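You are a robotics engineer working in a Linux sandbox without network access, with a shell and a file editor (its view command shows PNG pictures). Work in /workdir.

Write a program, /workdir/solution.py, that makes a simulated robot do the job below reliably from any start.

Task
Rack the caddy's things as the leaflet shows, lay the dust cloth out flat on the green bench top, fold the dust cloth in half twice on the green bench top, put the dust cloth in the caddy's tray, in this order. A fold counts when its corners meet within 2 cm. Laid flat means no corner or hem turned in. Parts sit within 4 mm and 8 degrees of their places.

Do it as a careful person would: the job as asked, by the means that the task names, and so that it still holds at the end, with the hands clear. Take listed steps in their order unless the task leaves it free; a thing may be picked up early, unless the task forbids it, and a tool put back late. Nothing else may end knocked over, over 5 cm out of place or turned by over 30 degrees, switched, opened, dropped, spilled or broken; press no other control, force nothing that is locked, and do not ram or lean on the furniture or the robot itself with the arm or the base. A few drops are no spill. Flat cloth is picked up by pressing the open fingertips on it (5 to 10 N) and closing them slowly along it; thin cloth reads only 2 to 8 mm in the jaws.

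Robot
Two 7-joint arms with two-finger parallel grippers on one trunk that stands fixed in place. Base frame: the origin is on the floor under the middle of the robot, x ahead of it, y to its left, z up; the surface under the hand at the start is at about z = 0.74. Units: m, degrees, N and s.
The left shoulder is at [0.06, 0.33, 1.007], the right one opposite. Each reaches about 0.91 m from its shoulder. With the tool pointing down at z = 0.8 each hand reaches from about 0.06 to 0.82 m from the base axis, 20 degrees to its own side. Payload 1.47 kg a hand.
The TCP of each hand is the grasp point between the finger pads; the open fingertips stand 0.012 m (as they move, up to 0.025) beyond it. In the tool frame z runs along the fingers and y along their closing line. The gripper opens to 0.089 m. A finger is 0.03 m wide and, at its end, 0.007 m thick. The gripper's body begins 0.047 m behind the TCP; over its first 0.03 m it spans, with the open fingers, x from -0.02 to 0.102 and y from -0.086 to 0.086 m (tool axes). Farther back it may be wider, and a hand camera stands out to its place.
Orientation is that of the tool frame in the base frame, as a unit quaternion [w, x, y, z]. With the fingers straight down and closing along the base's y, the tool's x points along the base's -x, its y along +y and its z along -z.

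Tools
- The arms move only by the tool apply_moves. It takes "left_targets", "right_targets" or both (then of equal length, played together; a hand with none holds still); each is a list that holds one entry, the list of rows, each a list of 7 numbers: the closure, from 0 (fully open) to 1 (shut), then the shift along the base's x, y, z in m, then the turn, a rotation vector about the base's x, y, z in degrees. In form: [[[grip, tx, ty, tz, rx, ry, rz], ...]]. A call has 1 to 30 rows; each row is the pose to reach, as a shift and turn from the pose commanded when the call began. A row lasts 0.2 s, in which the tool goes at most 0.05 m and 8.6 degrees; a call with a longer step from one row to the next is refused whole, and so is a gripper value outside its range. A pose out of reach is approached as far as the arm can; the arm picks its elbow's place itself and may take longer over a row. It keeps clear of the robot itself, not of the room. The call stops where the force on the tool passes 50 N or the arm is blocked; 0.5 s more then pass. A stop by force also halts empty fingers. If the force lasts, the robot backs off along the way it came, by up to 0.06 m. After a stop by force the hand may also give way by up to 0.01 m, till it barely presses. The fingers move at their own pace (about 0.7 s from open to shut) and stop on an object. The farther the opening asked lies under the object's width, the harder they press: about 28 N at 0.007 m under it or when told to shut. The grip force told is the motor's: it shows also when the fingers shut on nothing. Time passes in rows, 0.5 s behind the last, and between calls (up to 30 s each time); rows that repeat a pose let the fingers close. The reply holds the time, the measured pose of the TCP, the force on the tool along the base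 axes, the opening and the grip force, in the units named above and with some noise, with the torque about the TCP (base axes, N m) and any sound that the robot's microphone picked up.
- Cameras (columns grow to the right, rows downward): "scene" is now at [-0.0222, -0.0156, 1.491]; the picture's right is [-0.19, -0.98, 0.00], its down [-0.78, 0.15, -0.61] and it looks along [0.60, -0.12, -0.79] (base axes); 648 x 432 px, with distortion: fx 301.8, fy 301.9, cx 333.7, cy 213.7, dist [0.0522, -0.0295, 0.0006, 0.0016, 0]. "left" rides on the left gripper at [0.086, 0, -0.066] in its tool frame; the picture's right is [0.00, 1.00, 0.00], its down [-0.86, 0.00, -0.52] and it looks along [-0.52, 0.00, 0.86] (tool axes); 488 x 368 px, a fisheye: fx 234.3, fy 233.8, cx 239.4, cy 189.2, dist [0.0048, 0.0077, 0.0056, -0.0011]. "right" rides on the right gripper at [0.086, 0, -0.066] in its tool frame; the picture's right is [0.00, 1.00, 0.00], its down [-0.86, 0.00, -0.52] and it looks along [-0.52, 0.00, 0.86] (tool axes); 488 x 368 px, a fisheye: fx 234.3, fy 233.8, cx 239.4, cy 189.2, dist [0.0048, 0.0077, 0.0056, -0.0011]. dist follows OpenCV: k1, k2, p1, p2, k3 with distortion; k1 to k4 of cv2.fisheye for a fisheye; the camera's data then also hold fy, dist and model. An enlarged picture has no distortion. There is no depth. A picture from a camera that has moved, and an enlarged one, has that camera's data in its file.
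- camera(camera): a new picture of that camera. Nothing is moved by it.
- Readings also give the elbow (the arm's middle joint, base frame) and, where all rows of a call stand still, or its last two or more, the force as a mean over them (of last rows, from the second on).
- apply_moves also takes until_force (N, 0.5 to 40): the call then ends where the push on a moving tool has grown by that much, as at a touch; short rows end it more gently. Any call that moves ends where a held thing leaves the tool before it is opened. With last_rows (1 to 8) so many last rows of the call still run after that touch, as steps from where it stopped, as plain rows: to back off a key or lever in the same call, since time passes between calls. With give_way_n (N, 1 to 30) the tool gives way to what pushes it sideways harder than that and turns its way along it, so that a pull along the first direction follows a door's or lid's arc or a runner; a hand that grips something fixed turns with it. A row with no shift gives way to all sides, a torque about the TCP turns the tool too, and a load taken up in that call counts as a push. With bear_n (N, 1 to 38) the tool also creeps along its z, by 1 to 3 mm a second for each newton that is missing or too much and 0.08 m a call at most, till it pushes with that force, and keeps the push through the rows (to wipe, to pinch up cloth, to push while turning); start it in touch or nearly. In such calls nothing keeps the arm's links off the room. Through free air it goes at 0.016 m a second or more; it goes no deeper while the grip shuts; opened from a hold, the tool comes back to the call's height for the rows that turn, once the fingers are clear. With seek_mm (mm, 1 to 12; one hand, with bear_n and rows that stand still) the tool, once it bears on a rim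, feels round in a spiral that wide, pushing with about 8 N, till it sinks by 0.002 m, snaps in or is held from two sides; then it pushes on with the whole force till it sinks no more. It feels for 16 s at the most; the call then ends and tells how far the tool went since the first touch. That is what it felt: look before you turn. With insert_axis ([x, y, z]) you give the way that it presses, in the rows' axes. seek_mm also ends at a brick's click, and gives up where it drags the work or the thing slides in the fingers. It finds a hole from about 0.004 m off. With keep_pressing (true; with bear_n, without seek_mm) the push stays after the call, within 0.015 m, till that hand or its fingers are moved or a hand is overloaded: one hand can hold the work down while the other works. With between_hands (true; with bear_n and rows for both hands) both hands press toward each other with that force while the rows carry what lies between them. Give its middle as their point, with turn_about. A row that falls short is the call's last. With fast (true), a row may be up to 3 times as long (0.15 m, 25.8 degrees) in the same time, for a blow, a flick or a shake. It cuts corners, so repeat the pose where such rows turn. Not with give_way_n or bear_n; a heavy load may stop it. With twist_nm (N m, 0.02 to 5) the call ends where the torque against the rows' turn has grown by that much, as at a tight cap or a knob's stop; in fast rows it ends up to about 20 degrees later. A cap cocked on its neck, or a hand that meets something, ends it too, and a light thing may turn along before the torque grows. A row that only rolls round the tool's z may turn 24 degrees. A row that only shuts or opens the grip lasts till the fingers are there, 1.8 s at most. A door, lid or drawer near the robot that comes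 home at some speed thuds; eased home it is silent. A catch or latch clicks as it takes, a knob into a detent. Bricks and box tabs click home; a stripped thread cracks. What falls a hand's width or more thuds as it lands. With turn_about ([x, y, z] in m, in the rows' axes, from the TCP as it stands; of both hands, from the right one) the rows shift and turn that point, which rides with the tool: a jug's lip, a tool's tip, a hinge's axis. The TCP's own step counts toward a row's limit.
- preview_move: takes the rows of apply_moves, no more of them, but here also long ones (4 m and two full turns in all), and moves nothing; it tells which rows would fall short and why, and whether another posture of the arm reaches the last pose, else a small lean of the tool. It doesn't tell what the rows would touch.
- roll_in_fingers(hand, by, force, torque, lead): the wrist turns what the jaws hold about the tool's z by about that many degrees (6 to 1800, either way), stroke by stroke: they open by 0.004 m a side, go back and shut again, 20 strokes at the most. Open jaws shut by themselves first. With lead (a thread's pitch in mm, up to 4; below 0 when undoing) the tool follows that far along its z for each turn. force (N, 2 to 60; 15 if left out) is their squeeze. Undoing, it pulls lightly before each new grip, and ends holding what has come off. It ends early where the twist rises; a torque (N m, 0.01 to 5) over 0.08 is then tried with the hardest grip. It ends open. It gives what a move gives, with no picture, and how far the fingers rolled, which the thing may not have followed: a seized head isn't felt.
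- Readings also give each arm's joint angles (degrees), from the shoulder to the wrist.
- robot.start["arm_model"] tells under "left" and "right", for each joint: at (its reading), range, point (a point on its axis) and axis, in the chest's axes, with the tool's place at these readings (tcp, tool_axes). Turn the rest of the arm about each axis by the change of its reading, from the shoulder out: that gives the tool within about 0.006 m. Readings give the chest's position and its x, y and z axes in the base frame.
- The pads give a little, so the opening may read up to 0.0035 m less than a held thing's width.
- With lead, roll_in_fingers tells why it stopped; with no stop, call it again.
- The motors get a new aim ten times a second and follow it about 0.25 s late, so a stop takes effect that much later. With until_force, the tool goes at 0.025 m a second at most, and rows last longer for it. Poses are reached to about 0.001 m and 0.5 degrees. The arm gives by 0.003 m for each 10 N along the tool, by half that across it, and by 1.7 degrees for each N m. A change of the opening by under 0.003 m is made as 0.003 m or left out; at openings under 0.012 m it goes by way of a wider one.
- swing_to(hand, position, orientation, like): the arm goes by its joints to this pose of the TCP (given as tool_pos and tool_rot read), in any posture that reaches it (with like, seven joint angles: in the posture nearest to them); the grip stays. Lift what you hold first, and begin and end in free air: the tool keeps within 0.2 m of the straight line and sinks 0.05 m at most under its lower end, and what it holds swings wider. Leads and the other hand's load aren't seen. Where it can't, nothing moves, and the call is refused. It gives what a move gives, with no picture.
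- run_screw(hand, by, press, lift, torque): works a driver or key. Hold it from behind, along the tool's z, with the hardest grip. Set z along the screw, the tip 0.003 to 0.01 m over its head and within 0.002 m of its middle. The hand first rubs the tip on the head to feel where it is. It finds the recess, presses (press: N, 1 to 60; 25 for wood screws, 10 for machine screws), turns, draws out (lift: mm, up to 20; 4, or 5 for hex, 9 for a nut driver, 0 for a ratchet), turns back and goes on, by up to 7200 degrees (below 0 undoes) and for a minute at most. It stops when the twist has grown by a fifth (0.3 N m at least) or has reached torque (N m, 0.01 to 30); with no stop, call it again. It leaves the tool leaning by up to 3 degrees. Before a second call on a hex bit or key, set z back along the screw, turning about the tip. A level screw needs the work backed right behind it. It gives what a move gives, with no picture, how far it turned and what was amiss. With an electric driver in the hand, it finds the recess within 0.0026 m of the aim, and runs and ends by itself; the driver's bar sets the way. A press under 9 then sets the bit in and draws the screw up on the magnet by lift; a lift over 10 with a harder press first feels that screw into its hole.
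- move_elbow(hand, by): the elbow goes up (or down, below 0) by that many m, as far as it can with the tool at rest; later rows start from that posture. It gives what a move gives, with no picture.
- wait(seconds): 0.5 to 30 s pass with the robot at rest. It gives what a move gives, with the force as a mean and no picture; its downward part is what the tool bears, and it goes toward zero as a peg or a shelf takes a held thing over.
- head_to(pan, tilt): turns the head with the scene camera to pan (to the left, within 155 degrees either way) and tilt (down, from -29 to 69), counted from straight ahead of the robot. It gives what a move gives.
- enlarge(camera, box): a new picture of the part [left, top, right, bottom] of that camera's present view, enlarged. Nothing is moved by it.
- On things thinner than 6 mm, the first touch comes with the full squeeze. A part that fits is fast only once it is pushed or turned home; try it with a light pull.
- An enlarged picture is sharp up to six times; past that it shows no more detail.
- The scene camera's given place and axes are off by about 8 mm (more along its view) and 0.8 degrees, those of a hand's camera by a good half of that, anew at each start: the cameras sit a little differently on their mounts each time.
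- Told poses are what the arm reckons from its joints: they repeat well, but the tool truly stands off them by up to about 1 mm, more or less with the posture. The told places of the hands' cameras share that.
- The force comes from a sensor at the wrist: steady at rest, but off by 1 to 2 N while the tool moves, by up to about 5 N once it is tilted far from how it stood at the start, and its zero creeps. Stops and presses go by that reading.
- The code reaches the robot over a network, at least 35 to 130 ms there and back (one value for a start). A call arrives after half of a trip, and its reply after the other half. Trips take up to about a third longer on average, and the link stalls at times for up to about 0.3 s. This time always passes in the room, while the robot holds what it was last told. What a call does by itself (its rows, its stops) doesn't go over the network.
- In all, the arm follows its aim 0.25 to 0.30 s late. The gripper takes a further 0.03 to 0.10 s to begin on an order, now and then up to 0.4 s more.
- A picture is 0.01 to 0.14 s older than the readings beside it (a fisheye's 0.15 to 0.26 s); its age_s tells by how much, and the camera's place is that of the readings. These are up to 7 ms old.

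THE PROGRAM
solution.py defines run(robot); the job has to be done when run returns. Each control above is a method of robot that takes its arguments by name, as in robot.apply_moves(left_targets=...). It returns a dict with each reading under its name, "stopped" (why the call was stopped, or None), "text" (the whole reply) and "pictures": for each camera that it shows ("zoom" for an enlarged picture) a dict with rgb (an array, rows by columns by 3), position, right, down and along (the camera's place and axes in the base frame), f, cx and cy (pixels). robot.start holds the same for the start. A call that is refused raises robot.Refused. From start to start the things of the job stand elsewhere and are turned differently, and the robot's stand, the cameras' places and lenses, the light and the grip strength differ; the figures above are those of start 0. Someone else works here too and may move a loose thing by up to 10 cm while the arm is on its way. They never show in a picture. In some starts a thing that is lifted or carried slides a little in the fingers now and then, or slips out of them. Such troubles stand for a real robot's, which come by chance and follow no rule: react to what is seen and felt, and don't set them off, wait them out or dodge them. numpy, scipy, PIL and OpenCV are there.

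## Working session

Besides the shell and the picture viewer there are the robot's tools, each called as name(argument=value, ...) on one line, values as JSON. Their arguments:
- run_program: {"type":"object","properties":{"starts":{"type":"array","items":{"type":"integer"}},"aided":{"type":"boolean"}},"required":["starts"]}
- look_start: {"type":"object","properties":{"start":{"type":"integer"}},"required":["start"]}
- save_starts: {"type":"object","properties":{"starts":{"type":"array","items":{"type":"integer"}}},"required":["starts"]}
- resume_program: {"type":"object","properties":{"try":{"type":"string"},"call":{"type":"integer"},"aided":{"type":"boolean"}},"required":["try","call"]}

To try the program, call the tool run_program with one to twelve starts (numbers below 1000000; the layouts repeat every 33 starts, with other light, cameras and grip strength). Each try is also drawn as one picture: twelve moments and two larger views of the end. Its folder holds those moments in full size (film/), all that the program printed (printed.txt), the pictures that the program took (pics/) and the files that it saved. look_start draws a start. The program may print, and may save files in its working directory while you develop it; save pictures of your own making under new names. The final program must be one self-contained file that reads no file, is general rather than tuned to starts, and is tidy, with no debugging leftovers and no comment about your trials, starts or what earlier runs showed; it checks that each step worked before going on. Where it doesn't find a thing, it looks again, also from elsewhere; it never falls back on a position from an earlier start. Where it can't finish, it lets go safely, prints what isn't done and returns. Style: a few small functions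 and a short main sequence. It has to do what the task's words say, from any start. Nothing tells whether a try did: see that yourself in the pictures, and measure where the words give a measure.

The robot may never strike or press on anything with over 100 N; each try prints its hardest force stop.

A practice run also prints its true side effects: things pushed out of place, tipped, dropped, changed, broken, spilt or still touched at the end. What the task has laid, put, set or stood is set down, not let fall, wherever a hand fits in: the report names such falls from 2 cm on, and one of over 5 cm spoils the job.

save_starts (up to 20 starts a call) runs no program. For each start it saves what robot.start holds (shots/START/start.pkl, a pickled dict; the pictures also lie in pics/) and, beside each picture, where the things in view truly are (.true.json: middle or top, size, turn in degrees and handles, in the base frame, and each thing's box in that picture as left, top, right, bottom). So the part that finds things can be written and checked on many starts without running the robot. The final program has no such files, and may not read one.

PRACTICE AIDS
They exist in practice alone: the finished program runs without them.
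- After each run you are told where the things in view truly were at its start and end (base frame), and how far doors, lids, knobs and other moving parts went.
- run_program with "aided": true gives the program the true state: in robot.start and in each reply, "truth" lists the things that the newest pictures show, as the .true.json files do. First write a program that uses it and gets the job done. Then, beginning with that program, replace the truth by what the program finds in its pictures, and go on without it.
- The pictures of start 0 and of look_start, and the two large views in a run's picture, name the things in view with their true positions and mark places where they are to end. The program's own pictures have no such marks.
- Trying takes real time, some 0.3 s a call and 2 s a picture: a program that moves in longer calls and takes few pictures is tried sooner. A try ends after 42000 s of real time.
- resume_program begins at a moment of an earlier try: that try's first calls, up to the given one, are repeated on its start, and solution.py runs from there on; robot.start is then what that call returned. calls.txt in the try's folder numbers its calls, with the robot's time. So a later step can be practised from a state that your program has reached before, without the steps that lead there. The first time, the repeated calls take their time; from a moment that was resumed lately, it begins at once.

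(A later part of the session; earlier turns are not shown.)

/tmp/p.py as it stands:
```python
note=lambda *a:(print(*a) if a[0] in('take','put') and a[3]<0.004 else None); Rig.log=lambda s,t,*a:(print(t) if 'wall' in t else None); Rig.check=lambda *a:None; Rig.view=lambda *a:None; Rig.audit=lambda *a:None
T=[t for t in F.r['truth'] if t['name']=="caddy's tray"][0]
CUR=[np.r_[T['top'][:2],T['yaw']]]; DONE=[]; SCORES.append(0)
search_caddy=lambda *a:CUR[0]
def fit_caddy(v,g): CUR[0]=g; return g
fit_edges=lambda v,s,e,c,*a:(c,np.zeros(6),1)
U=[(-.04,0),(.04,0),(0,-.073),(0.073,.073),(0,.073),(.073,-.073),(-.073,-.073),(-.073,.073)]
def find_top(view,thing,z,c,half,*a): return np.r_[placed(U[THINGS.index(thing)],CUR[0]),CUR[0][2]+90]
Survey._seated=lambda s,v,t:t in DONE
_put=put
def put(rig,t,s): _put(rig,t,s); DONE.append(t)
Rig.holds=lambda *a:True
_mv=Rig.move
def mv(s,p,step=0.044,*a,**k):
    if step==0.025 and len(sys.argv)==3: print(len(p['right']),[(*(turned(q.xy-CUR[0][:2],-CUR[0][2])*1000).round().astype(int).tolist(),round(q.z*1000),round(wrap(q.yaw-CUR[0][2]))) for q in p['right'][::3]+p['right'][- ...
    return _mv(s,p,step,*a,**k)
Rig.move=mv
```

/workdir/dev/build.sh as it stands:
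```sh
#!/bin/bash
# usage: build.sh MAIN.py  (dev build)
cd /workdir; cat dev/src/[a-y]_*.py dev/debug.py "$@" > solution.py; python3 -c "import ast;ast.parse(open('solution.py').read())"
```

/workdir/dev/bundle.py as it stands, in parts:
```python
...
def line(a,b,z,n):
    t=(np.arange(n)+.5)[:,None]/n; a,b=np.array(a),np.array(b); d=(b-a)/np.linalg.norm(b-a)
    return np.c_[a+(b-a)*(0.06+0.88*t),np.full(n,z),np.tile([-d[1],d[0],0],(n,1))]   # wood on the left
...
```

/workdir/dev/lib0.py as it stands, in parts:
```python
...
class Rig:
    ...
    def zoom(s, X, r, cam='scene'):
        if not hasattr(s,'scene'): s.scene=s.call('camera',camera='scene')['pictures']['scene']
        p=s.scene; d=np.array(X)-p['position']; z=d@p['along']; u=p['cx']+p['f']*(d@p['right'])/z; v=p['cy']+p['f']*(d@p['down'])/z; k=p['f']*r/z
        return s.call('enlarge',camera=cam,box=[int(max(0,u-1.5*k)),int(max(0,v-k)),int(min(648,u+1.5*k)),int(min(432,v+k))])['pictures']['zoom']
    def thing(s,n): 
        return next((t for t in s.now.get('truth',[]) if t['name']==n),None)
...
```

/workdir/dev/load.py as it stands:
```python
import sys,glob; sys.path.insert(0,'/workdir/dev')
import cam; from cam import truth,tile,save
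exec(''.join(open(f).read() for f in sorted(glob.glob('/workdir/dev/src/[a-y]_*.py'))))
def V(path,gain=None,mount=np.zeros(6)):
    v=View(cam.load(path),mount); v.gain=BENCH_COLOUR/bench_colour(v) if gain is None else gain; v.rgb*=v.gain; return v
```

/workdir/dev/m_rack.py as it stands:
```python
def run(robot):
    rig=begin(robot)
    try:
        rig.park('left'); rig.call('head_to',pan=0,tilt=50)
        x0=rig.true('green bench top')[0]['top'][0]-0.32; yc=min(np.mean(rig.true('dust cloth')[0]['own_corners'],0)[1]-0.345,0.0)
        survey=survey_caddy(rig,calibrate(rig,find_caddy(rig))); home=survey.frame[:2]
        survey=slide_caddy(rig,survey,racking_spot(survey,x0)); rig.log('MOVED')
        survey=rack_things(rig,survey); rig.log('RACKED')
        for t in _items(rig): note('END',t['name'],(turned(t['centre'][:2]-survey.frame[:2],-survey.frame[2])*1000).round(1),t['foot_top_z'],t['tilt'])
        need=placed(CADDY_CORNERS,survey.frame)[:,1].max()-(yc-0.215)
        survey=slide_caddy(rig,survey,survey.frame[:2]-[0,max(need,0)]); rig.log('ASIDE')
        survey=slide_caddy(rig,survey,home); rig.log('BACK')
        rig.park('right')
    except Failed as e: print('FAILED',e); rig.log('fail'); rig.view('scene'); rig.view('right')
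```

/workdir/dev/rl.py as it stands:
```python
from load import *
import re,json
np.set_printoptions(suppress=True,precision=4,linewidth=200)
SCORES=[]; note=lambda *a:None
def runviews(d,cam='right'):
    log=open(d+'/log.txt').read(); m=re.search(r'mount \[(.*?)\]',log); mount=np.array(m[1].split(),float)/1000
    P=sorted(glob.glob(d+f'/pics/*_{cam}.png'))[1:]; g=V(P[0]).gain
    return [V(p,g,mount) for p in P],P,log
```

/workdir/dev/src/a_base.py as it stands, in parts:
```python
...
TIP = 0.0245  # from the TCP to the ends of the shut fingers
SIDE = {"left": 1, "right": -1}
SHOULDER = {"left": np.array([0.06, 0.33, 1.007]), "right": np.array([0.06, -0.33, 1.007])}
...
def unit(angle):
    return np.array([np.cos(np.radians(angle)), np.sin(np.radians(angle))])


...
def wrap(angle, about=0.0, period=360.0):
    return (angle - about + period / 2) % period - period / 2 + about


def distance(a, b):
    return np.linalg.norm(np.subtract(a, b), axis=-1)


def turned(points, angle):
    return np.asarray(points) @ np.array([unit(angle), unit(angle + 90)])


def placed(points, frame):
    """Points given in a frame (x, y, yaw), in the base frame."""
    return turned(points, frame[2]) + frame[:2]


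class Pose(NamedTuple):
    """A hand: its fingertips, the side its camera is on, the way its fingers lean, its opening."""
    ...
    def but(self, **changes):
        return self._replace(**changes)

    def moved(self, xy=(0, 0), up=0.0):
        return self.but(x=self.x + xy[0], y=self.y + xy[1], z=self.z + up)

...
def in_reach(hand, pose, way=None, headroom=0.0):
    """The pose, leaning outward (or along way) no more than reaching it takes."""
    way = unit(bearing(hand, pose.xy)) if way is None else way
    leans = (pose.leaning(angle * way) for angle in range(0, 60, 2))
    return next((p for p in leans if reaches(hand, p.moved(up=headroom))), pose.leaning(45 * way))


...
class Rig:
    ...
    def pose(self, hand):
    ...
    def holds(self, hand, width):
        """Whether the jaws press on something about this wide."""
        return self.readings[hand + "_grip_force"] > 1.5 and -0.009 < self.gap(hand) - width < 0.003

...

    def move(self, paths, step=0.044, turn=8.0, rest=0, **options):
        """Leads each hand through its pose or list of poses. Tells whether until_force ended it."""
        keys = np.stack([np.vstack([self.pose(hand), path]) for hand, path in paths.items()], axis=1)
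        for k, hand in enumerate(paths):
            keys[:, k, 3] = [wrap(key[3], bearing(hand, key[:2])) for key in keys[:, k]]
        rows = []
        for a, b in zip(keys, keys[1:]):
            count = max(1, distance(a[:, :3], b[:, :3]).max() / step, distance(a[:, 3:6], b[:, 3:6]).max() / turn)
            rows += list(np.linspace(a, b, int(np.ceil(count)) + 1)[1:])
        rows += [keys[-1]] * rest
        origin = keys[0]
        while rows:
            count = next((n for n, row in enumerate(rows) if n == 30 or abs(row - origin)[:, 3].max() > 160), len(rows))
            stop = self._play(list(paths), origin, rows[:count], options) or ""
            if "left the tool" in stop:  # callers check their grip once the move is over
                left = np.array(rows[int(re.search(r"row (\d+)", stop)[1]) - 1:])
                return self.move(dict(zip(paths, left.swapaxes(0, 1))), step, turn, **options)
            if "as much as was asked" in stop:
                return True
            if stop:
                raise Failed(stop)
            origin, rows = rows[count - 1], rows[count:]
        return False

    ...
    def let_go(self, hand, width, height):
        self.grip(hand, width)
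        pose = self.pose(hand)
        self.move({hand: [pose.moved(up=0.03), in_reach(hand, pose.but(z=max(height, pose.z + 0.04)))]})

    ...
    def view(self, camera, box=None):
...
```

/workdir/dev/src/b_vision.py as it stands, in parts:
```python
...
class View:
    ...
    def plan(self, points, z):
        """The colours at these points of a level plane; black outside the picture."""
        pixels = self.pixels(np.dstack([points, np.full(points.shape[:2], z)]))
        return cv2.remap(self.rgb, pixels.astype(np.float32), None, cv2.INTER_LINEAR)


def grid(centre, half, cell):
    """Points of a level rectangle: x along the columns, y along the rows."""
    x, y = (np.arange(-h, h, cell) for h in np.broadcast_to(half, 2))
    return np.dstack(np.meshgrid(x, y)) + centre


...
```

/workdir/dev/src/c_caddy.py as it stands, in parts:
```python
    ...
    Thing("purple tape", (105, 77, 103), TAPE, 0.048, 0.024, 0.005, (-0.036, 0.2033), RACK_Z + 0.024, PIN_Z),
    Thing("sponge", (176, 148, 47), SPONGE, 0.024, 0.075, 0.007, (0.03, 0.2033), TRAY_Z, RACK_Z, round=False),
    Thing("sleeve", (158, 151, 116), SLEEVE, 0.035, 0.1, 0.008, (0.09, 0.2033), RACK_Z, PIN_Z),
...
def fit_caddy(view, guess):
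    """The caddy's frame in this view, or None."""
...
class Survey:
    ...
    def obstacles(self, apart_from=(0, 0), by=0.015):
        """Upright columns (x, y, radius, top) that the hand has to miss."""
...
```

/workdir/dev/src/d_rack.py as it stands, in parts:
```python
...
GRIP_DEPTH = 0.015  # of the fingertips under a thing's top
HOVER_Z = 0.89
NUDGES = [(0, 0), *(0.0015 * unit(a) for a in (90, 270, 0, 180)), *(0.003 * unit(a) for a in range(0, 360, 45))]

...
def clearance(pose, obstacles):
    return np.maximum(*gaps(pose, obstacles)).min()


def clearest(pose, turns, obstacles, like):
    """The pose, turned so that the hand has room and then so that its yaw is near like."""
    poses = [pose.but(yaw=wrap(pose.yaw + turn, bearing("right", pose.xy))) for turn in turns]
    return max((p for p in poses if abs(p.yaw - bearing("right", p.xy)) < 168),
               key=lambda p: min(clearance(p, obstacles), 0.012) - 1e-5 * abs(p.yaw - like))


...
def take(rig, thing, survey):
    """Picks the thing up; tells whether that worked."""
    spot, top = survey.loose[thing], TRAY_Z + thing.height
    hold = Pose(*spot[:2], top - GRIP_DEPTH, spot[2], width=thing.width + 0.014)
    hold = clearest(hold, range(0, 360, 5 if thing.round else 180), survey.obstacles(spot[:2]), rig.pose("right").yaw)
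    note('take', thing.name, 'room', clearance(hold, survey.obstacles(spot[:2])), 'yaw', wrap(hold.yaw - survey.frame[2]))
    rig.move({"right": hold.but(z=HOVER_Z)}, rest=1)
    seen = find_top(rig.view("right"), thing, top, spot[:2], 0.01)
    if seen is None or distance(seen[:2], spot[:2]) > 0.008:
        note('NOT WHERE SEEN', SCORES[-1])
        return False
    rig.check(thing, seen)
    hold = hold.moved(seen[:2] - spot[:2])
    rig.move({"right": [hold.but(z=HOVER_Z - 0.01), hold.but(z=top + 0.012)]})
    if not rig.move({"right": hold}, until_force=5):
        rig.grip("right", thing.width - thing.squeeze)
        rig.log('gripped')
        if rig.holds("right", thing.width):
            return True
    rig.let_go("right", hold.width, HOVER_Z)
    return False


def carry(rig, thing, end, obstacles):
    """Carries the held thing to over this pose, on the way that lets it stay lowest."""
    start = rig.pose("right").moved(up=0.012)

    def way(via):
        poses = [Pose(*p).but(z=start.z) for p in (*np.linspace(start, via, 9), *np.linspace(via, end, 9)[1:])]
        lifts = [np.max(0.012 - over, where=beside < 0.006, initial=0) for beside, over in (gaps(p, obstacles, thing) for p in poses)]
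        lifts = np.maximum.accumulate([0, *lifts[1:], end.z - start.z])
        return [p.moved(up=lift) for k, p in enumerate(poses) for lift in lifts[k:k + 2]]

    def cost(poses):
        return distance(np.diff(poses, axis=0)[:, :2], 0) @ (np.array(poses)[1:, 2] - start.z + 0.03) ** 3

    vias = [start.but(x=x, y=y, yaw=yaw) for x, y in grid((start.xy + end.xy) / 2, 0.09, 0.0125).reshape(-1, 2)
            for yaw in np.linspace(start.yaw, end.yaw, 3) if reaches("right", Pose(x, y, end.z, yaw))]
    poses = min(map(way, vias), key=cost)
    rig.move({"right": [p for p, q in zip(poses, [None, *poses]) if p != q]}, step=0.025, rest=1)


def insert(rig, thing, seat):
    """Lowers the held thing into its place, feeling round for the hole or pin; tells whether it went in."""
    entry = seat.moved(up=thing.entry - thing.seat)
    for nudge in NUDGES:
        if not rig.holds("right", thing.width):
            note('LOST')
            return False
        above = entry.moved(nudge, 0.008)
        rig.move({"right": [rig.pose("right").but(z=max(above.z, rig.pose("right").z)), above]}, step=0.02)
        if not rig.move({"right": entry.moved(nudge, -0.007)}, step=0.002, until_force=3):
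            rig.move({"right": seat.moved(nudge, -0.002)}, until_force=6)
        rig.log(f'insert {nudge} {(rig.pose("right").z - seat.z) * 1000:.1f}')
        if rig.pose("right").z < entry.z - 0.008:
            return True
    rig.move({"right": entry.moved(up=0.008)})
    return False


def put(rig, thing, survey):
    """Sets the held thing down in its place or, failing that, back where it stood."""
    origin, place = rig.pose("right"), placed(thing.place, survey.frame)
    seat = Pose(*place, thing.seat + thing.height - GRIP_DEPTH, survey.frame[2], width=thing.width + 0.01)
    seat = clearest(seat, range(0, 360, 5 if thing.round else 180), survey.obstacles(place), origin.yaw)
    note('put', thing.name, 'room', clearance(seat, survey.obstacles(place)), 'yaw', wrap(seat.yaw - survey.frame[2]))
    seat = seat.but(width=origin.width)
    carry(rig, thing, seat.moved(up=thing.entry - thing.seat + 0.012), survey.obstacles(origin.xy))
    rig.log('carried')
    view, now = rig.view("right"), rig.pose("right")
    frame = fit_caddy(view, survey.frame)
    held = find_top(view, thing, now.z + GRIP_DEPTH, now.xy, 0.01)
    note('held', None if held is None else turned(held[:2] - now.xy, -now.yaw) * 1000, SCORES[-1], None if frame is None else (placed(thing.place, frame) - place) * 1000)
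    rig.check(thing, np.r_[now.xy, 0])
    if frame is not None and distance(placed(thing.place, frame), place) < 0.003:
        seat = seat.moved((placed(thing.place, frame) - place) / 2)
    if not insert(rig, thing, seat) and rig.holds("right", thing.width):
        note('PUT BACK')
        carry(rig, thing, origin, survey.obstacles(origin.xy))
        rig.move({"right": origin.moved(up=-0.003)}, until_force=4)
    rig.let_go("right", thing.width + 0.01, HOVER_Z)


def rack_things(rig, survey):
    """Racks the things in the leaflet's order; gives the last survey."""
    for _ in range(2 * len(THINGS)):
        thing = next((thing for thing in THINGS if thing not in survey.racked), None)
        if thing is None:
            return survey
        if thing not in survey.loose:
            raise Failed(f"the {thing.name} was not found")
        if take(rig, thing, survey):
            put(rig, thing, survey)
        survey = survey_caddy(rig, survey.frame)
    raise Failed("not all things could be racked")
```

```bash
cd /workdir/dev; python3 - <<'E'
s=open('src/a_base.py').read()
s=s.replace("def move(self, paths, step=0.044, turn=8.0, rest=0, **options):","def move(self, paths, step=0.044, turn=8.0, rest=0, resumes=12, **options):")
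s=s.replace('''            if "left the tool" in stop:  #''','''            if "left the tool" in stop and resumes:  #''')
s=s.replace("step, turn, **options)","step, turn, 0, resumes - 1, **options)")
open('src/a_base.py','w').write(s)
s=open('src/c_caddy.py').read()
s=s.replace("0.024, 0.075, 0.007,","0.024, 0.075, 0.011,")
open('src/c_caddy.py','w').write(s)
s=open('src/d_rack.py').read()
s=s.replace('''NUDGES = [(0, 0), *(0.0015 * unit(a) for a in (90, 270, 0, 180)), *(0.003 * unit(a) for a in range(0, 360, 45))]''',
'''HEADROOM = 0.018  # under a carried thing, which may slide down in the fingers
NUDGES = 0.0015 * np.array([(0, 0), (1, 0), (-1, 0), (0, 1), (0, -1), (1, 1), (-1, 1), (-1, -1), (1, -1), (2, 0), (-2, 0)])''')
s=s.replace('''    rig.move({"right": hold.but(z=HOVER_Z)}, rest=1)
    seen''','''    rig.move({"right": in_reach("right", hold.moved(-CAMERA_OFFSET * unit(hold.yaw)).but(z=HOVER_Z))}, rest=1)
    seen''')
s=s.replace('''    hold = hold.moved(seen[:2] - spot[:2])
    rig.move({"right": [hold.but(z=HOVER_Z - 0.01),''','''    hold = hold.but(x=seen[0], y=seen[1], yaw=hold.yaw if thing.round else wrap(seen[2], hold.yaw, 180))
    rig.move({"right": [hold.but(z=HOVER_Z),''')
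s=s.replace('start = rig.pose("right").moved(up=0.012)','start = rig.pose("right").moved(up=0.015)').replace("np.max(0.012 - over","np.max(HEADROOM - over")
a=s.index("def insert("); b=s.index("def rack_things(")
s=s[:a]+'''def insert(rig, thing, seat):
    """Lowers the held thing into its place, feeling round for the hole or pin; tells whether it went in."""
    entry = seat.moved(up=thing.entry - thing.seat)
    rim = entry.z + 0.003
    for nudge in turned(NUDGES, seat.yaw):
        if not rig.holds("right", thing.width):
            note('LOST')
            return False
        now = rig.pose("right")
        rig.move({"right": [now.moved(up=0.004), entry.moved(nudge).but(z=min(now.z + 0.004, entry.z + HEADROOM))]})
        if not rig.move({"right": entry.moved(nudge, -0.006)}, step=0.002, until_force=3):
            rig.move({"right": seat.moved(nudge, -0.002)}, until_force=6)
        rig.log(f'insert {nudge} {(rig.pose("right").z - seat.z) * 1000:.1f}')
        if rig.pose("right").z < min(rim - 0.0085, seat.z + 0.02):
            return True
        rim = rig.pose("right").z
        if rim > entry.z + 0.005:  # it has slid in the fingers
            break
    return False


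def put(rig, thing, survey):
    """Sets the held thing down in its place or, failing that, back where it stood."""
    origin, place = rig.pose("right"), placed(thing.place, survey.frame)
    seat = Pose(*place, thing.seat + thing.height - GRIP_DEPTH, survey.frame[2], width=thing.width + 0.01)
    seat = clearest(seat, range(0, 360, 5 if thing.round else 180), survey.obstacles(place), origin.yaw)
    note('put', thing.name, 'room', clearance(seat, survey.obstacles(place)), 'yaw', wrap(seat.yaw - survey.frame[2]))
    seat = seat.but(width=origin.width)
    carry(rig, thing, seat.moved(up=thing.entry - thing.seat + HEADROOM), survey.obstacles(origin.xy))
    rig.log('carried')
    frame = fit_caddy(rig.view("right"), survey.frame)
    shift = np.zeros(2) if frame is None else placed(thing.place, frame) - place
    note('held None (x)', shift * 1000)
    rig.check(thing, np.r_[rig.pose("right").xy, 0])
    if distance(shift, 0) > 0.005:  # the caddy has been moved
        origin, survey = origin.moved(shift), survey.moved(frame)
    elif insert(rig, thing, seat.moved(0.7 * shift)):
        origin = None
    if origin and rig.holds("right", thing.width):
        note('PUT BACK')
        carry(rig, thing, origin.moved(up=HEADROOM), survey.obstacles(origin.xy))
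        rig.move({"right": origin.moved(up=-0.012)}, step=0.002, until_force=3)
    rig.let_go("right", thing.width + 0.01, HOVER_Z)


'''+s[b:]
s=s.replace('''    if distance(shift, 0) > 0.005:  # the caddy has been moved
        origin, survey = origin.moved(shift), survey.moved(frame)
    elif insert(rig, thing, seat.moved(0.7 * shift)):
        origin = None
    if origin and rig.holds("right", thing.width):
''','''    if not insert(rig, thing, seat.moved(0.7 * shift)) and rig.holds("right", thing.width):
''')
open('src/d_rack.py','w').write(s)
s=open('src/a_base.py').read()
s=s.replace('SIDE = {','CAMERA_OFFSET = 0.086  # from the fingers to the hand\'s camera\nSIDE = {',1)
open('src/a_base.py','w').write(s)
E
./build.sh dev/m_rack.py; for i in $(seq 0 32); do echo $i; done | xargs -P 6 -I{} sh -c 'python3 kcheck.py /tmp/p.py {} > /tmp/k{}.txt 2>&1'; grep -hE "UNREACH|Error|FAILED" /tmp/k*.txt | cut -c1-150
cat cl3.py
```

```text
import os,sys
START=int('0'+''.join(c for c in os.getcwd().split('start')[-1].split('_')[0] if c.isdigit()))
S=0.34
def U(v): v=np.array(v,float)[:2]; return v/np.linalg.norm(v)
def tip(p): return p[:3]+0.0245*rotation(p).apply([0,0,1])
def at_tip(p,xyz): q=p.copy(); q[:3]+=np.array(xyz)-tip(p); return q
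def tip_pose(h,xy,z,ridge,w,lean=0,yaw=None,up=0.06):
    az=heading(np.array(xy)-SHOULDER[h]); yaw=wrap(ridge,az,180) if yaw is None else yaw
    way=unit(wrap(ridge,az,180))
    for a in range(lean,62,2):
        p=at_tip(pose(xy,0,yaw,a*way,w),[*xy,z+0.015*np.sin(np.radians(a))])
        if slack(h,P(p,dz=up))>0: break
    return p
def reach(h,xyz,yaw,lean=(0,0),w=0):
    way=unit(heading(np.array(xyz[:2])-SHOULDER[h]))
    for a in range(0,62,2):
        p=at_tip(pose((0,0),0,yaw,np.array(lean)+a*way,w),xyz)
        if slack(h,p)>0: break
    return p
def held(g,h): return g.now[h+'_gripper_width']>0.0006
def touch(g,hands):
    for k in range(3):
        todo=[h for h in hands if k==0 or g.now[h+'_contact_force'][2]<1.0]
        if not todo or (k and len(hands)==1): return
        g.move(**{h:P(g.at(h),dz=-0.05) for h in todo},step=0.005,opts=dict(until_force=3))
        hands=todo
def pinch(g,force=7,gap=0.012,fix={},n=2,up=0.03,**ps):
    g.move(**{h:[leaned(h,P(p,dz=0.04)),P(p,dz=gap)] for h,p in ps.items()})
    touch(g,list(ps))
    g.move(**{h:g.at(h) for h in ps},hold=3,opts=dict(bear_n=force)); g.log('bear',ps); g.pinched={h:g.at(h) for h in ps}
    n=10 if fix else n; fs=list(np.linspace(0,0.72,n)[1:])+[1] if n>2 else [0.5,1]
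    g.move(**{h:[P(g.at(h),dxy=fix.get(h,0)*p[6]/2*f,w=p[6]*(1-f)) for f in fs] for h,p in ps.items()},hold=3 if fix else 1,opts=dict(bear_n=force)); g.log('shut',ps)
    g.move(**{h:P(g.at(h),dz=up,w=0) for h in ps},step=0.015); g.log('lift',ps)
    return [h for h in ps if not held(g,h)]
def grab(g,make,hands=SIDE,gap=0.012,force=7,**kw):
    todo=list(hands)
    for k in range(3):
        ps={h:make(h,k) for h in todo}
        if k: g.move(**{h:P(g.at(h),w=ps[h][6]) for h in todo})
        todo=pinch(g,gap=gap,force=force+3*k,**kw,**ps)
        if not todo: return
        print('MISSED',todo,k)
        for h in todo: g.call('camera',camera=h)
    raise Abort('no grip')
def ground(p,uv,z):
    d=p['along']+np.outer((uv[:,0]-p['cx'])/p['f'],p['right'])+np.outer((uv[:,1]-p['cy'])/p.get('fy',p['f']),p['down'])
    return (p['position']+d*((z-p['position'][2])/d[:,2:]))[:,:2]
def look(g,c,tag,r=0.2):
    g.move(**{h:leaned(h,P(g.at(h),dz=0.05)) for h in SIDE if g.at(h)[2]<0.9} or {'right':g.at('right')})
    g.move(left=pose((0.36,0.47),1.0,np.clip(g.at('left')[3],-90,90),width=0.05),right=leaned('right',pose((c[0]-0.05,c[1]),1.07,0,(12,0)),0),step=0.048,turn=8.3)
    p=g.call('enlarge',camera='right',box=[60,40,420,280])['pictures']['zoom']; g.pic={k:np.array(v) if isinstance(v,list) else v for k,v in p.items()}
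    return g.cloth(tag)
def outline(g,z):
    a=cv2.GaussianBlur(g.pic['rgb'].astype(np.float32),(0,0),1.0)+1; m=((a[...,0]/a[...,1]>1.35)&(a[...,2]/a[...,0]<0.40)).astype(np.uint8)
    m=cv2.morphologyEx(m,cv2.MORPH_OPEN,np.ones((5,5))); c=max(cv2.findContours(m,cv2.RETR_EXTERNAL,cv2.CHAIN_APPROX_NONE)[0],key=cv2.contourArea)[:,0]
    return ground(g.pic,c.astype(float),z)+g.off
def sides(o,a):
    (cx,cy),_,t=cv2.minAreaRect((o*1000).astype(np.float32)); a=unit(wrap(t,heading(a),90)); n=np.array([a[1],-a[0]]); c=np.array([cx,cy])/1000
    u,v=(o-c)@a,(o-c)@n; mu,mv=np.ptp(u)/2,np.ptp(v)/2
    e=[np.median(u[(abs(v)<0.6*mv)&(u*s>0)]) for s in(-1,1)]; f=[np.median(v[(abs(u)<0.6*mu)&(v*s>0)]) for s in(-1,1)]
    return c+a*np.mean(e)+n*np.mean(f),a,n,e[1]-e[0],f[1]-f[0]
def spreadof(C): return round(1000*max(np.linalg.norm(p[:2]-q[:2]) for p in C for q in C))
def aside(g,hands=SIDE):
    def way(h):
        p=g.at(h); e=pose((0.36,0.47*SIDE[h]),1.0,p[3],width=0.04); e[3]=np.clip(e[3],-120,120)
        return [leaned(h,P(p,dz=0.05)),e]
    g.move(**{h:way(h) for h in hands},step=0.048,turn=8.3)
def goto(g,**ps):
    g.move(**{h:[leaned(h,P(p,z=0.88))] for h,p in ps.items()},step=0.048,turn=8.3)
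def corner_pose(h,C,k,other,mode,w,k_try=0,z=0.742,ins=0.0,lean=0,yaw=None):
    a=U(C[(k+1)%4]-C[k]);b=U(C[(k-1)%4]-C[k])
    if (k+1)%4!=other: a,b=b,a
    e=ins+0.006*k_try; w=w+0.008*k_try
    da,db,ridge={'perp':(w/2+0.006+e,0.013+e,heading(b)),'par':(0.012+e,w/2+0.006+e,heading(a)),'diag':(w/2+0.004+e,w/2+0.004+e,heading(a+b))}[mode]
    return tip_pose(h,C[k,:2]+da*a+db*b,z,ridge,w,lean=lean,yaw=None if yaw is None else wrap(ridge,yaw,180))
def spread(g,along,way,yc,x0,release,tag):
    turn=wrap(90-heading(along)); yaw={h:g.at(h)[3]+turn for h in SIDE}; ln={h:np.zeros(2) for h in SIDE}
    d=np.linalg.norm(tip(g.at('left'))-tip(g.at('right')))/2-0.004
    def B(x,z,half,lean=0): return {h:reach(h,[x,yc+SIDE[h]*half,z],yaw[h],(lean,0)) for h in SIDE}
    g.move(**{h:reach(h,[*tip(g.at(h))[:2],0.93],g.at(h)[3],g.at(h)[4:6]) for h in SIDE},step=0.035)
    xh=max(x0-0.04,0.24) if way==1 else 0.52
    m=(tip(g.at('left'))+tip(g.at('right')))/2; m[:2]=0.7*m[:2]+0.3*np.array([xh,yc]); m[2]=1.09; al=unit(heading(along)+turn*0.4)
    g.move(**{h:[reach(h,m+SIDE[h]*d*np.r_[al,0],yaw[h]-0.6*turn),B(xh,1.10,max(d,0.10))[h]] for h in SIDE},step=0.04);g.log('hang')
    if not all(held(g,h) for h in SIDE): raise Abort('lost')
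    g.move(**B(xh,1.10,0.17),step=0.005,opts=dict(until_force=2));g.log('taut')
    half=min(0.165,(tip(g.at('left'))[1]-tip(g.at('right'))[1])/2-0.003)
    xe=x0+0.015
    if way==-1: pts=[(xe+0.31,1.05,0),(xe+0.265,1.005,0),(xe+0.035,0.775,0),(xe+0.005,0.76,0),(xe,0.752,0)]
    else: pts=[(xh,1.08,0),(xh,0.95,0),(x0+0.12,0.81,10),(x0+0.305,0.765,25),(x0+0.33,0.754,25)]
    g.move(**B(*pts[0][:2],half,pts[0][2]),step=0.035,hold=1)
    g.move(**{h:[B(x,z,half,l)[h] for x,z,l in pts[1:]] for h in SIDE},step=0.025);g.log('laid');g.cloth('laid')
    if release=='open':
        g.move(**{h:P(g.at(h),w=0.04,dz=0.003) for h in SIDE},hold=1)
    else:
        g.move(**{h:g.at(h) for h in SIDE},hold=3,opts=dict(bear_n=4))
        d={}
        for h in SIDE:
            p=g.at(h);n=unit(p[3]+90);n*=np.sign(n@np.array([way,SIDE[h]]));d[h]=[P(p,dxy=n*release/2*f,w=release*f) for f in(0.35,0.7,1)]
        g.move(**d,opts=dict(bear_n=4));g.log('unpinch')
    return look(g,[x0+0.17,yc,0.74],tag)
def from_tray(g,pair,modes,w,yc,x0):
    C=np.array(g.thing('dust cloth')['own_corners']);k=dict(zip(SIDE,pair));o=dict(zip(SIDE,pair[::-1]))
    def make(h,t): return corner_pose(h,C,k[h],o[h],modes[h[0]],w,t,z=0.7465,ins=0.008 if k[h]==2 else 0.002,lean=30 if h=='right' and (pair[0]==3 or modes['r']=='par') else 0,
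        yaw=(-80 if pair[0]==3 else 45) if h=='left' else None)
    for h in('right','left'): g.swing(h,leaned(h,P(make(h,0),z=0.9)))
    grab(g,make,gap=0.03)
    return spread(g,C[pair[0]]-C[pair[1]],1 if pair[0]==3 else -1,yc,x0,'open','lay1')
def relay(g,C,mode,w,release,yc,x0,way,tag):
    best=None
    for k in range(4):
        i,j=k,(k+1)%4
        if C[i,1]<C[j,1]: i,j=j,i
        L=np.linalg.norm(C[i,:2]-C[j,:2]); m=(C[i]+C[j])/2; wy=1 if m[0]>C[:,0].mean() else -1
        sc=min(L,0.285)-5*max(0,max(C[i,2],C[j,2])-0.745)+0.05*way*(m[0]-C[:,0].mean())/0.15
        if best is None or sc>best[0]: best=(sc,i,j,L)
    _,i,j,L=best; al=U(C[i]-C[j]); body=C.mean(0)[:2]-(C[i]+C[j])[:2]/2; wy=1 if body@np.array([al[1],-al[0]])<0 else -1
    print('relay',i,j,round(L,3),wy); k=dict(left=i,right=j);o=dict(left=j,right=i)
    n=np.array([al[1],-al[0]])*-wy; D=C.copy()
    for a,b in((i,j),(j,i)):
        r=[q for q in((a+1)%4,(a-1)%4) if q!=b][0]; D[r,:2]=C[a,:2]+0.3*n
    def make(h,t): return corner_pose(h,D,k[h],o[h],mode,w,t,lean=24 if wy==1 and mode!='par' else 0,yaw=90*SIDE[h] if mode=='par' else None)
    goto(g,**{h:make(h,0) for h in SIDE}); grab(g,make,force=9,fix={h:-SIDE[h]*al*1.1 for h in SIDE})
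    return spread(g,al,wy,yc,x0,release,tag),wy
def order(C):
    C=C[:,:2];c=C.mean(0);a=np.array([heading(p-c) for p in C])
    return [C[np.argmin(abs(wrap(a-t)))] for t in(135,-135,-45,45)]  # near-left near-right far-right far-left
def lay(g,hands,d,hang,end,stroke,drag=0.04,pic=False):
    t={h:tip(g.at(h))[:2] for h in hands};p0={h:g.at(h) for h in hands};m=np.mean(list(t.values()),0); shift=end-d*(hang+drag)-m
    def K(s,z,f=1): return {h:reach(h,[*(t[h]+f*shift+d*s),0.74+z],p0[h][3],p0[h][4:6]) for h in hands}
    g.move(**K(0,hang+0.025,0),step=0.02);g.log('up',hands)
    if pic: g.zoom([*m,0.83],0.15)
    g.move(**{h:[K(*k)[h] for k in[(0,hang+0.015),(0.04,hang-0.02),(hang+drag-0.03,0.035),(hang+drag,0.012)]] for h in hands},step=0.02,turn=6);g.log('down',hands)
    g.move(**{h:P(g.at(h),w=0.024) for h in hands},hold=1)
    g.move(**{h:[leaned(h,P(g.at(h),dz=0.008)),leaned(h,P(g.at(h),dxy=d*stroke,dz=0.012)),leaned(h,P(g.at(h),dxy=d*stroke,dz=0.05))] for h in hands},step=0.012)
def fold1(g,C,c,way,w,stroke):
    Q=order(C);m=dict(left=(Q[0]+Q[3])/2,right=(Q[1]+Q[2])/2);a=U(m['left']-m['right']);d=np.array([a[1],-a[0]])*way
    def make(h,t): return tip_pose(h,m[h]-SIDE[h]*a*(0.025+0.01*t),0.742,heading(a),w+0.01*t,yaw=wrap(heading(a*SIDE[h]),90*SIDE[h]))
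    goto(g,**{h:make(h,0) for h in SIDE});grab(g,make);lay(g,SIDE,d,0.17-w/2,(m['left']+m['right'])/2+d*(0.07-w/2),stroke)
    C=look(g,c,'fold1'); s=C[np.argsort(C[:,1])]; print('RESULT fold1',spreadof(s[:2]),spreadof(s[2:])); return C
def tipz(w): return np.interp(w,[0,.02,.035,.05,.07,.089],[.0241,.025,.0245,.0228,.0184,.012])
def unpinch(g,h,w,force=5,fix=0):
    g.move(**{h:g.at(h)},hold=3,opts=dict(bear_n=force)); q=g.at(h)
    g.move(**{h:[P(q,dxy=-fix*w/2*f,w=min(w*f,OPEN)) for f in(0.25,0.5,0.75,1.0)]},opts=dict(bear_n=force)); g.move(**{h:P(g.at(h),dz=0.05)})
def squeeze(g,p,force,n,fix=0):
    h='right'; g.move(right=[P(p,dz=0.04),P(p,dz=0.012)]); touch(g,[h]); g.move(right=g.at(h),hold=3,opts=dict(bear_n=force)); q=g.at(h); w=p[6]
    ws=list(np.linspace(w,0.013,n+1)[1:])+[0]
    g.move(right=[P(q,dxy=fix*(w-v)/2,dz=tipz(v)-tipz(w) if n>3 else 0,w=v) for v in ws],hold=3,opts=dict(bear_n=force)); g.log('shut',[h])
    return g.now['right_gripper_width']
def fold2(g,c,tries,release):
    m,a,n,la,ln=sides(outline(g,0.746),unit(90)); print('strip',m.round(3),round(heading(a),1),round(la,3),round(ln,3))
    goto(g,right=tip_pose('right',m,0.745,heading(n),tries[0][0]))
    for w,force,n_ in tries:
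        p=tip_pose('right',m,0.745,heading(n),w); got=squeeze(g,p,force,n_)
        g.move(right=P(g.at('right'),dz=0.02),step=0.01); print('PINCH2',w,force,n_,got,g.now['right_gripper_width']); g.zoom([*m,0.76],0.11)
        if 0.0031<g.now['right_gripper_width']<0.0075: break
        g.move(right=P(g.at('right'),dz=-0.018),step=0.01); unpinch(g,'right',w)
    else: raise Abort('no two layers')
    lay1(g,-a,0.17-w/2,m-a*(0.01-w/2),release,w/2)
    if release=='stay': return a
    C=look(g,c,'fold2'); print('RESULT fold2',spreadof(C),g.thing('dust cloth')['lies_open']); return a
def lay1(g,d,hang,end,release,ridge,drag=0.04):
    h='right'; p0=g.at(h); t=tip(p0)[:2]; s0=end-d*(hang+drag)
    K=lambda xy,z: reach(h,[*xy,0.74+z],p0[3])
    g.move(right=K(t,hang+0.025),step=0.02,turn=6);g.log('up',[h]); g.zoom([*t,0.83],0.14)
    g.move(right=[K(s0+d*s,z) for s,z in[(0,hang+0.015),(0.04,hang-0.02),(hang+drag-0.03,0.035),(hang+drag,0.012)]],step=0.02,turn=6); g.zoom([*end,0.76],0.09); g.cloth('down')
    if release=='stay':
        g.move(right=P(g.at(h),w=OPEN),hold=4); g.zoom([*end,0.76],0.09); C=g.cloth('stay'); print('RESULT fold2',spreadof(C)); return
    g.move(right=P(g.at(h),w=0.03),hold=1)
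    g.move(right=[P(g.at(h),dz=0.008),P(g.at(h),dxy=d*release,dz=0.012),P(g.at(h),dxy=d*release,dz=0.06)],step=0.012); g.zoom([*end,0.76],0.09)
def nose(N,a,n,tilt,w):
    t=np.radians(tilt); z=np.r_[a*np.sin(t),-np.cos(t)]; y=np.r_[a*np.cos(t),np.sin(t)]; c=np.array(N)+y*w/2-z*tipz(w)
    return pose(c,c[2],heading(n),a*tilt,w)
def carry(g,c,a,kind,**k):
    h='right'
    if kind=='again':
        e=tip(g.at(h))[:2]; g.move(right=[P(g.at(h),dz=-0.008),P(g.at(h),dz=-0.008,w=0.04),P(g.at(h),dz=0.004,w=0)],hold=1); hang=0.14
    else:
        m,a,n,la,ln=sides(outline(g,0.75),a); print('packet',m.round(3),round(heading(a),1),round(la,3),round(ln,3)); e=m-a*la/2; hang=0.15
    if kind=='scoop':
        t=42; z=0.74+0.007*np.sin(np.radians(t))+0.001; w=k['w']; Q=lambda s,dz,w=w: nose([*(e+a*s),z+dz],a,n,t,w)
        g.move(right=[Q(-0.02,0.08),Q(-0.02,0.012)],step=0.045,turn=8); touch(g,[h]); z+=g.at(h)[2]-Q(0,0)[2]+0.0012; print('nose z',z)
        if k.get('pin'):
            p=at_tip(pose((0,0),0,0,-a*15,0),[*(e+a*0.11),0.75]); g.move(left=[P(p,dz=0.08),P(p,dz=0.02)],step=0.045); touch(g,['left'])
        g.move(right=Q(-0.02,0)); g.move(right=Q(k['go'],k.get('rise',0)),step=k['step'],hold=1); g.zoom([*e,0.76],0.07)
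        g.move(right=[Q(k['go'],k.get('rise',0)+0.004*f,w*(1-f)) for f in(0.25,0.5,0.7,1)],hold=2); g.zoom([*e,0.76],0.07)
        if k.get('pin'): g.move(left=[P(g.at('left'),dz=0.05),pose((0.36,0.47),1.0,0,width=0.05)],step=0.048)
    if kind=='wide':
        p=tip_pose(h,e+a*k['at'],0.75,heading(n),OPEN); goto(g,right=p); squeeze(g,p,k['force'],k['n'],a*k['fix']); g.zoom([*e,0.76],0.09); hang=0.17-k['at']-0.04
    print('GRIP',kind,g.now['right_gripper_width'])
    if not held(g,h): raise Abort('no grip')
    if kind=='wide' and k['at']>0.06:
        p=g.at(h); g.move(right=P(p,dz=0.10),step=0.02); g.zoom([*m,0.80],0.12); g.move(right=[P(p,dz=0.05),P(p,dz=0.03,dxy=-a*0.03),P(p,dz=0.004,dxy=-a*0.01)],step=0.01); unpinch(g,h,OPEN)
    else: lay1(g,-a,hang,e,0.03,0)
    C=look(g,c,'carry'); print('RESULT carry',spreadof(C),g.thing('dust cloth')['lies_open']); return a,spreadof(C)
```

```bash
cd /workdir/dev; cat show.py | head -20; ls ../runs/015_start*/pics | head -30 | tr '\n' ' '; grep -h "lay2" ../runs/015_start*/log.txt | cut -c1-220; python3 - <<'E'
import sys; sys.path.insert(0,'/workdir/dev')
from rl import *
import cv2
ims=[]
for d in sorted(glob.glob('/workdir/runs/015_start*'))[:11]:
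    P=sorted(glob.glob(d+'/pics/*zoom.png')); ims.append(cv2.resize(cv2.imread(P[1]),(400,267)))
v=V('/workdir/shots/14/pics/000_scene.png'); pl=v.plan(grid((0.3,0),(0.4,0.267),0.002),0.74).clip(0,255).astype(np.uint8)[...,::-1].copy()
for x in (0.1,0.2): cv2.line(pl,(int((x+.1)/.002),0),(int((x+.1)/.002),30),(0,0,255))
ims.append(pl[:267,:400])
cv2.imwrite('/tmp/a.png',np.vstack([np.hstack(ims[i:i+4]) for i in (0,4,8)]))
E
```

```text
import sys,glob
sys.path.insert(0,'/workdir/dev')
from cam import *
d=sorted(glob.glob('/workdir/runs/*'+sys.argv[1]+'*'))[-1] if not sys.argv[1].startswith('L') else sorted(glob.glob('/workdir/runs/*'))[-1]
fs=[f for f in sorted(glob.glob(d+'/pics/*.png')) if not f.split('/')[-1].startswith('000')]
sel=sys.argv[2] if len(sys.argv)>2 else ':'
kind=sys.argv[5] if len(sys.argv)>5 else ''
fs=[f for f in fs if kind in f.split('/')[-1]]
fs=eval(f'fs[{sel}]') if ':' in sel else [fs[int(i)] for i in sel.split(',')]
n=int(sys.argv[3]) if len(sys.argv)>3 else 3; s=float(sys.argv[4]) if len(sys.argv)>4 else 0.75
ims=[]
for f in fs:
    i=cv2.resize(cv2.imread(f),None,fx=s,fy=s,interpolation=cv2.INTER_AREA if s<1 else cv2.INTER_CUBIC);cv2.putText(i,f.split('/')[-1][:-4],(3,14),0,0.45,(0,255,255),1);ims.append(i)
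cv2.imwrite('/tmp/a.png',tile(ims,n));print(d,len(fs))
../runs/015_start1/pics: 000_left.json 000_left.png 000_right.json 000_right.png 000_scene.json 000_scene.png 005_scene.json 005_scene.png 028_zoom.json 028_zoom.png 051_zoom.json 051_zoom.png 070_zoom.json 070_zoom.png 078_zoom.json 078_zoom.png 080_zoom.json 080_zoom.png 085_zoom.json 085_zoom.png 094_zoom.json 094_zoom.png 096_zoom.json 096_zoom.png 101_zoom.json 101_zoom.png 109_zoom.json 109_zoom.png 112_zoom.json lay2 cloth [[0.746, 0.165, 0.744], [0.41, 0.158, 0.741], [0.415, -0.181, 0.741], [0.749, -0.162, 0.743]] 0.75 1.0 {}
lay2 cloth [[0.747, 0.094, 0.746], [0.413, 0.105, 0.741], [0.408, -0.235, 0.741], [0.724, -0.171, 0.741]] 0.765 0.96 {}
lay2 cloth [[0.739, 0.089, 0.745], [0.414, 0.081, 0.741], [0.416, -0.258, 0.741], [0.738, -0.236, 0.741]] 0.76 0.98 {}
lay2 cloth [[0.597, 0.113, 0.742], [0.26, 0.108, 0.741], [0.269, -0.231, 0.741], [0.593, -0.178, 0.741]] 0.758 0.98 {}
lay2 cloth [[0.795, 0.081, 0.743], [0.466, 0.082, 0.741], [0.46, -0.257, 0.741], [0.795, -0.244, 0.741]] 0.76 0.99 {}
lay2 cloth [[0.79, 0.126, 0.741], [0.465, 0.146, 0.741], [0.459, -0.193, 0.741], [0.794, -0.184, 0.741]] 0.758 0.99 {}
lay2 cloth [[0.699, 0.183, 0.741], [0.363, 0.189, 0.741], [0.352, -0.151, 0.741], [0.688, -0.141, 0.741]] 0.75 0.99 {}
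lay2 cloth [[0.798, 0.146, 0.741], [0.46, 0.135, 0.741], [0.472, -0.205, 0.741], [0.8, -0.169, 0.742]] 0.754 0.99 {}
lay2 cloth [[0.795, 0.103, 0.741], [0.459, 0.079, 0.741], [0.474, -0.257, 0.741], [0.807, -0.224, 0.743]] 0.753 1.0 {}
lay2 cloth [[0.749, 0.179, 0.742], [0.413, 0.187, 0.741], [0.404, -0.153, 0.741], [0.739, -0.138, 0.741]] 0.754 0.99 {}
lay2 cloth [[0.692, 0.181, 0.75], [0.36, 0.182, 0.741], [0.365, -0.091, 0.743], [0.676, -0.12, 0.771]] 0.771 0.9 {}
lay2 cloth [[0.697, 0.194, 0.743], [0.363, 0.181, 0.741], [0.365, -0.157, 0.741], [0.701, -0.135, 0.744]] 0.752 1.0 {}
```

View /tmp/a.png

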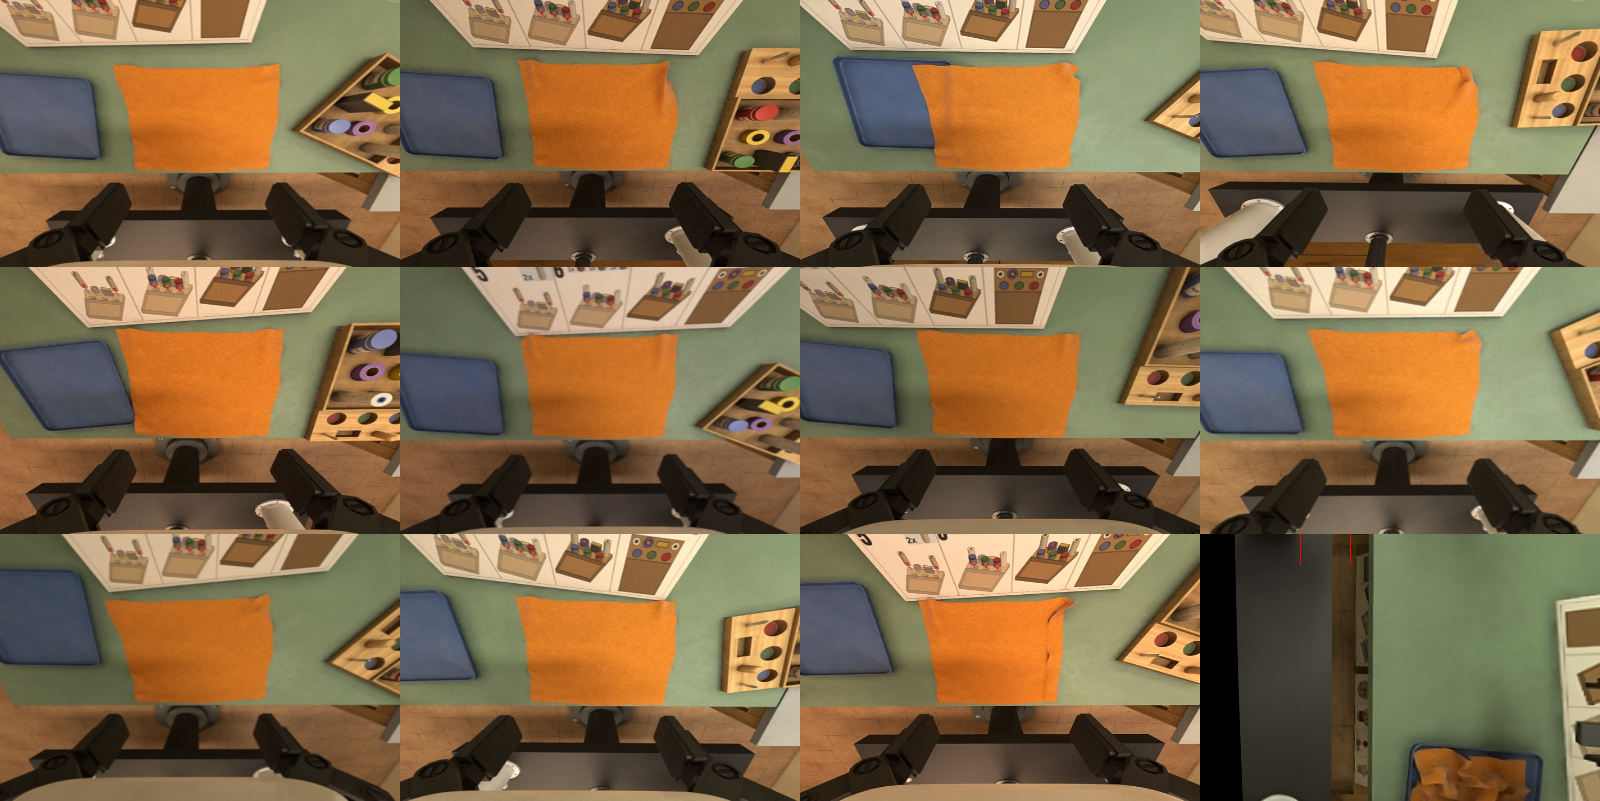

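```bash
cd /workdir/dev; head -12 ../runs/015_start12/log.txt | sed 's/, /,/g; s/ {}//; s/\([^0-9]\)0\.\([0-9]\)/\1.\2/g' | cut -c1-230; python3 - <<'E'
import sys; sys.path.insert(0,'/workdir/dev')
from rl import *
import cv2
ims=[]
for d in sorted(glob.glob('/workdir/runs/015_start*'))[:11]:
    P=sorted(glob.glob(d+'/pics/*zoom.png')); ims.append(cv2.resize(cv2.imread(P[0]),(400,267)))
P=sorted(glob.glob('/workdir/runs/007_start0/pics/*left.png')); print(len(P))
ims.append(cv2.resize(cv2.imread(P[1]),(400,267)))
cv2.imwrite('/tmp/a.png',np.vstack([np.hstack(ims[i:i+4]) for i in (0,4,8)]))
E
```

```text
at .40099999999999997 -.08
stopped: stopped in row 9 (right hand): the force on the tool changed by as much as was asked; the 
stopped: stopped in row 2 (left hand): the force on the tool changed by as much as was asked; the c
stopped: stopped in row 2 (right hand): the force on the tool changed by as much as was asked; the 
bear t=20.6 l:[.5297,.2499,.7691] [87.0,-.0,-.0] F[-1.1,.8,7.2] w.0455 g.9 r:[.5247,.0693,.7733] [87.0,2.0,30.0] F[-.8,-1.3,5.8] w.0455 g1.2 
shut t=31.4 l:[.5307,.2499,.7706] [87.0,.0,-.0] F[-.1,.6,6.6] w.0032 g3.7 r:[.5258,.0703,.774] [87.0,2.0,30.0] F[-.5,-.4,7.8] w.0027 g27.6 
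lift t=32.6 l:[.5284,.2505,.796] [87.0,-.0,-.0] F[.0,.0,.0] w.0032 g3.9 r:[.5238,.0692,.7983] [87.0,2.0,30.0] F[-.5,.0,-.5] w.0027 g27.8 
hang t=36.7 l:[.5207,.02,1.1249] [90.0,.0,.0] F[-.1,.4,-.2] w.0032 g3.3 r:[.5197,-.1798,1.1245] [90.0,.0,.0] F[-.1,.5,.2] w.0027 g27.8 
stopped: stopped in row 12 (right hand): the force on the tool changed by as much as was asked; the
taut t=39.7 l:[.5209,.0672,1.1247] [90.0,.0,.0] F[-.4,-.7,.3] w.0032 g3.6 r:[.5202,-.2261,1.1243] [90.0,-.0,-.0] F[-.3,.6,.2] w.0027 g28.2 
laid t=46.5 l:[.4154,.0635,.7759] [90.0,.0,-.0] F[.2,.0,.5] w.0032 g3.0 r:[.4153,-.2233,.776] [90.0,.0,-.0] F[.2,.1,.5] w.0027 g27.6 
laid cloth [[.707,.073,.754],[.401,.067,.741],[.397,-.247,.753],[.688,-.264,.741]] .771 .87
4
```

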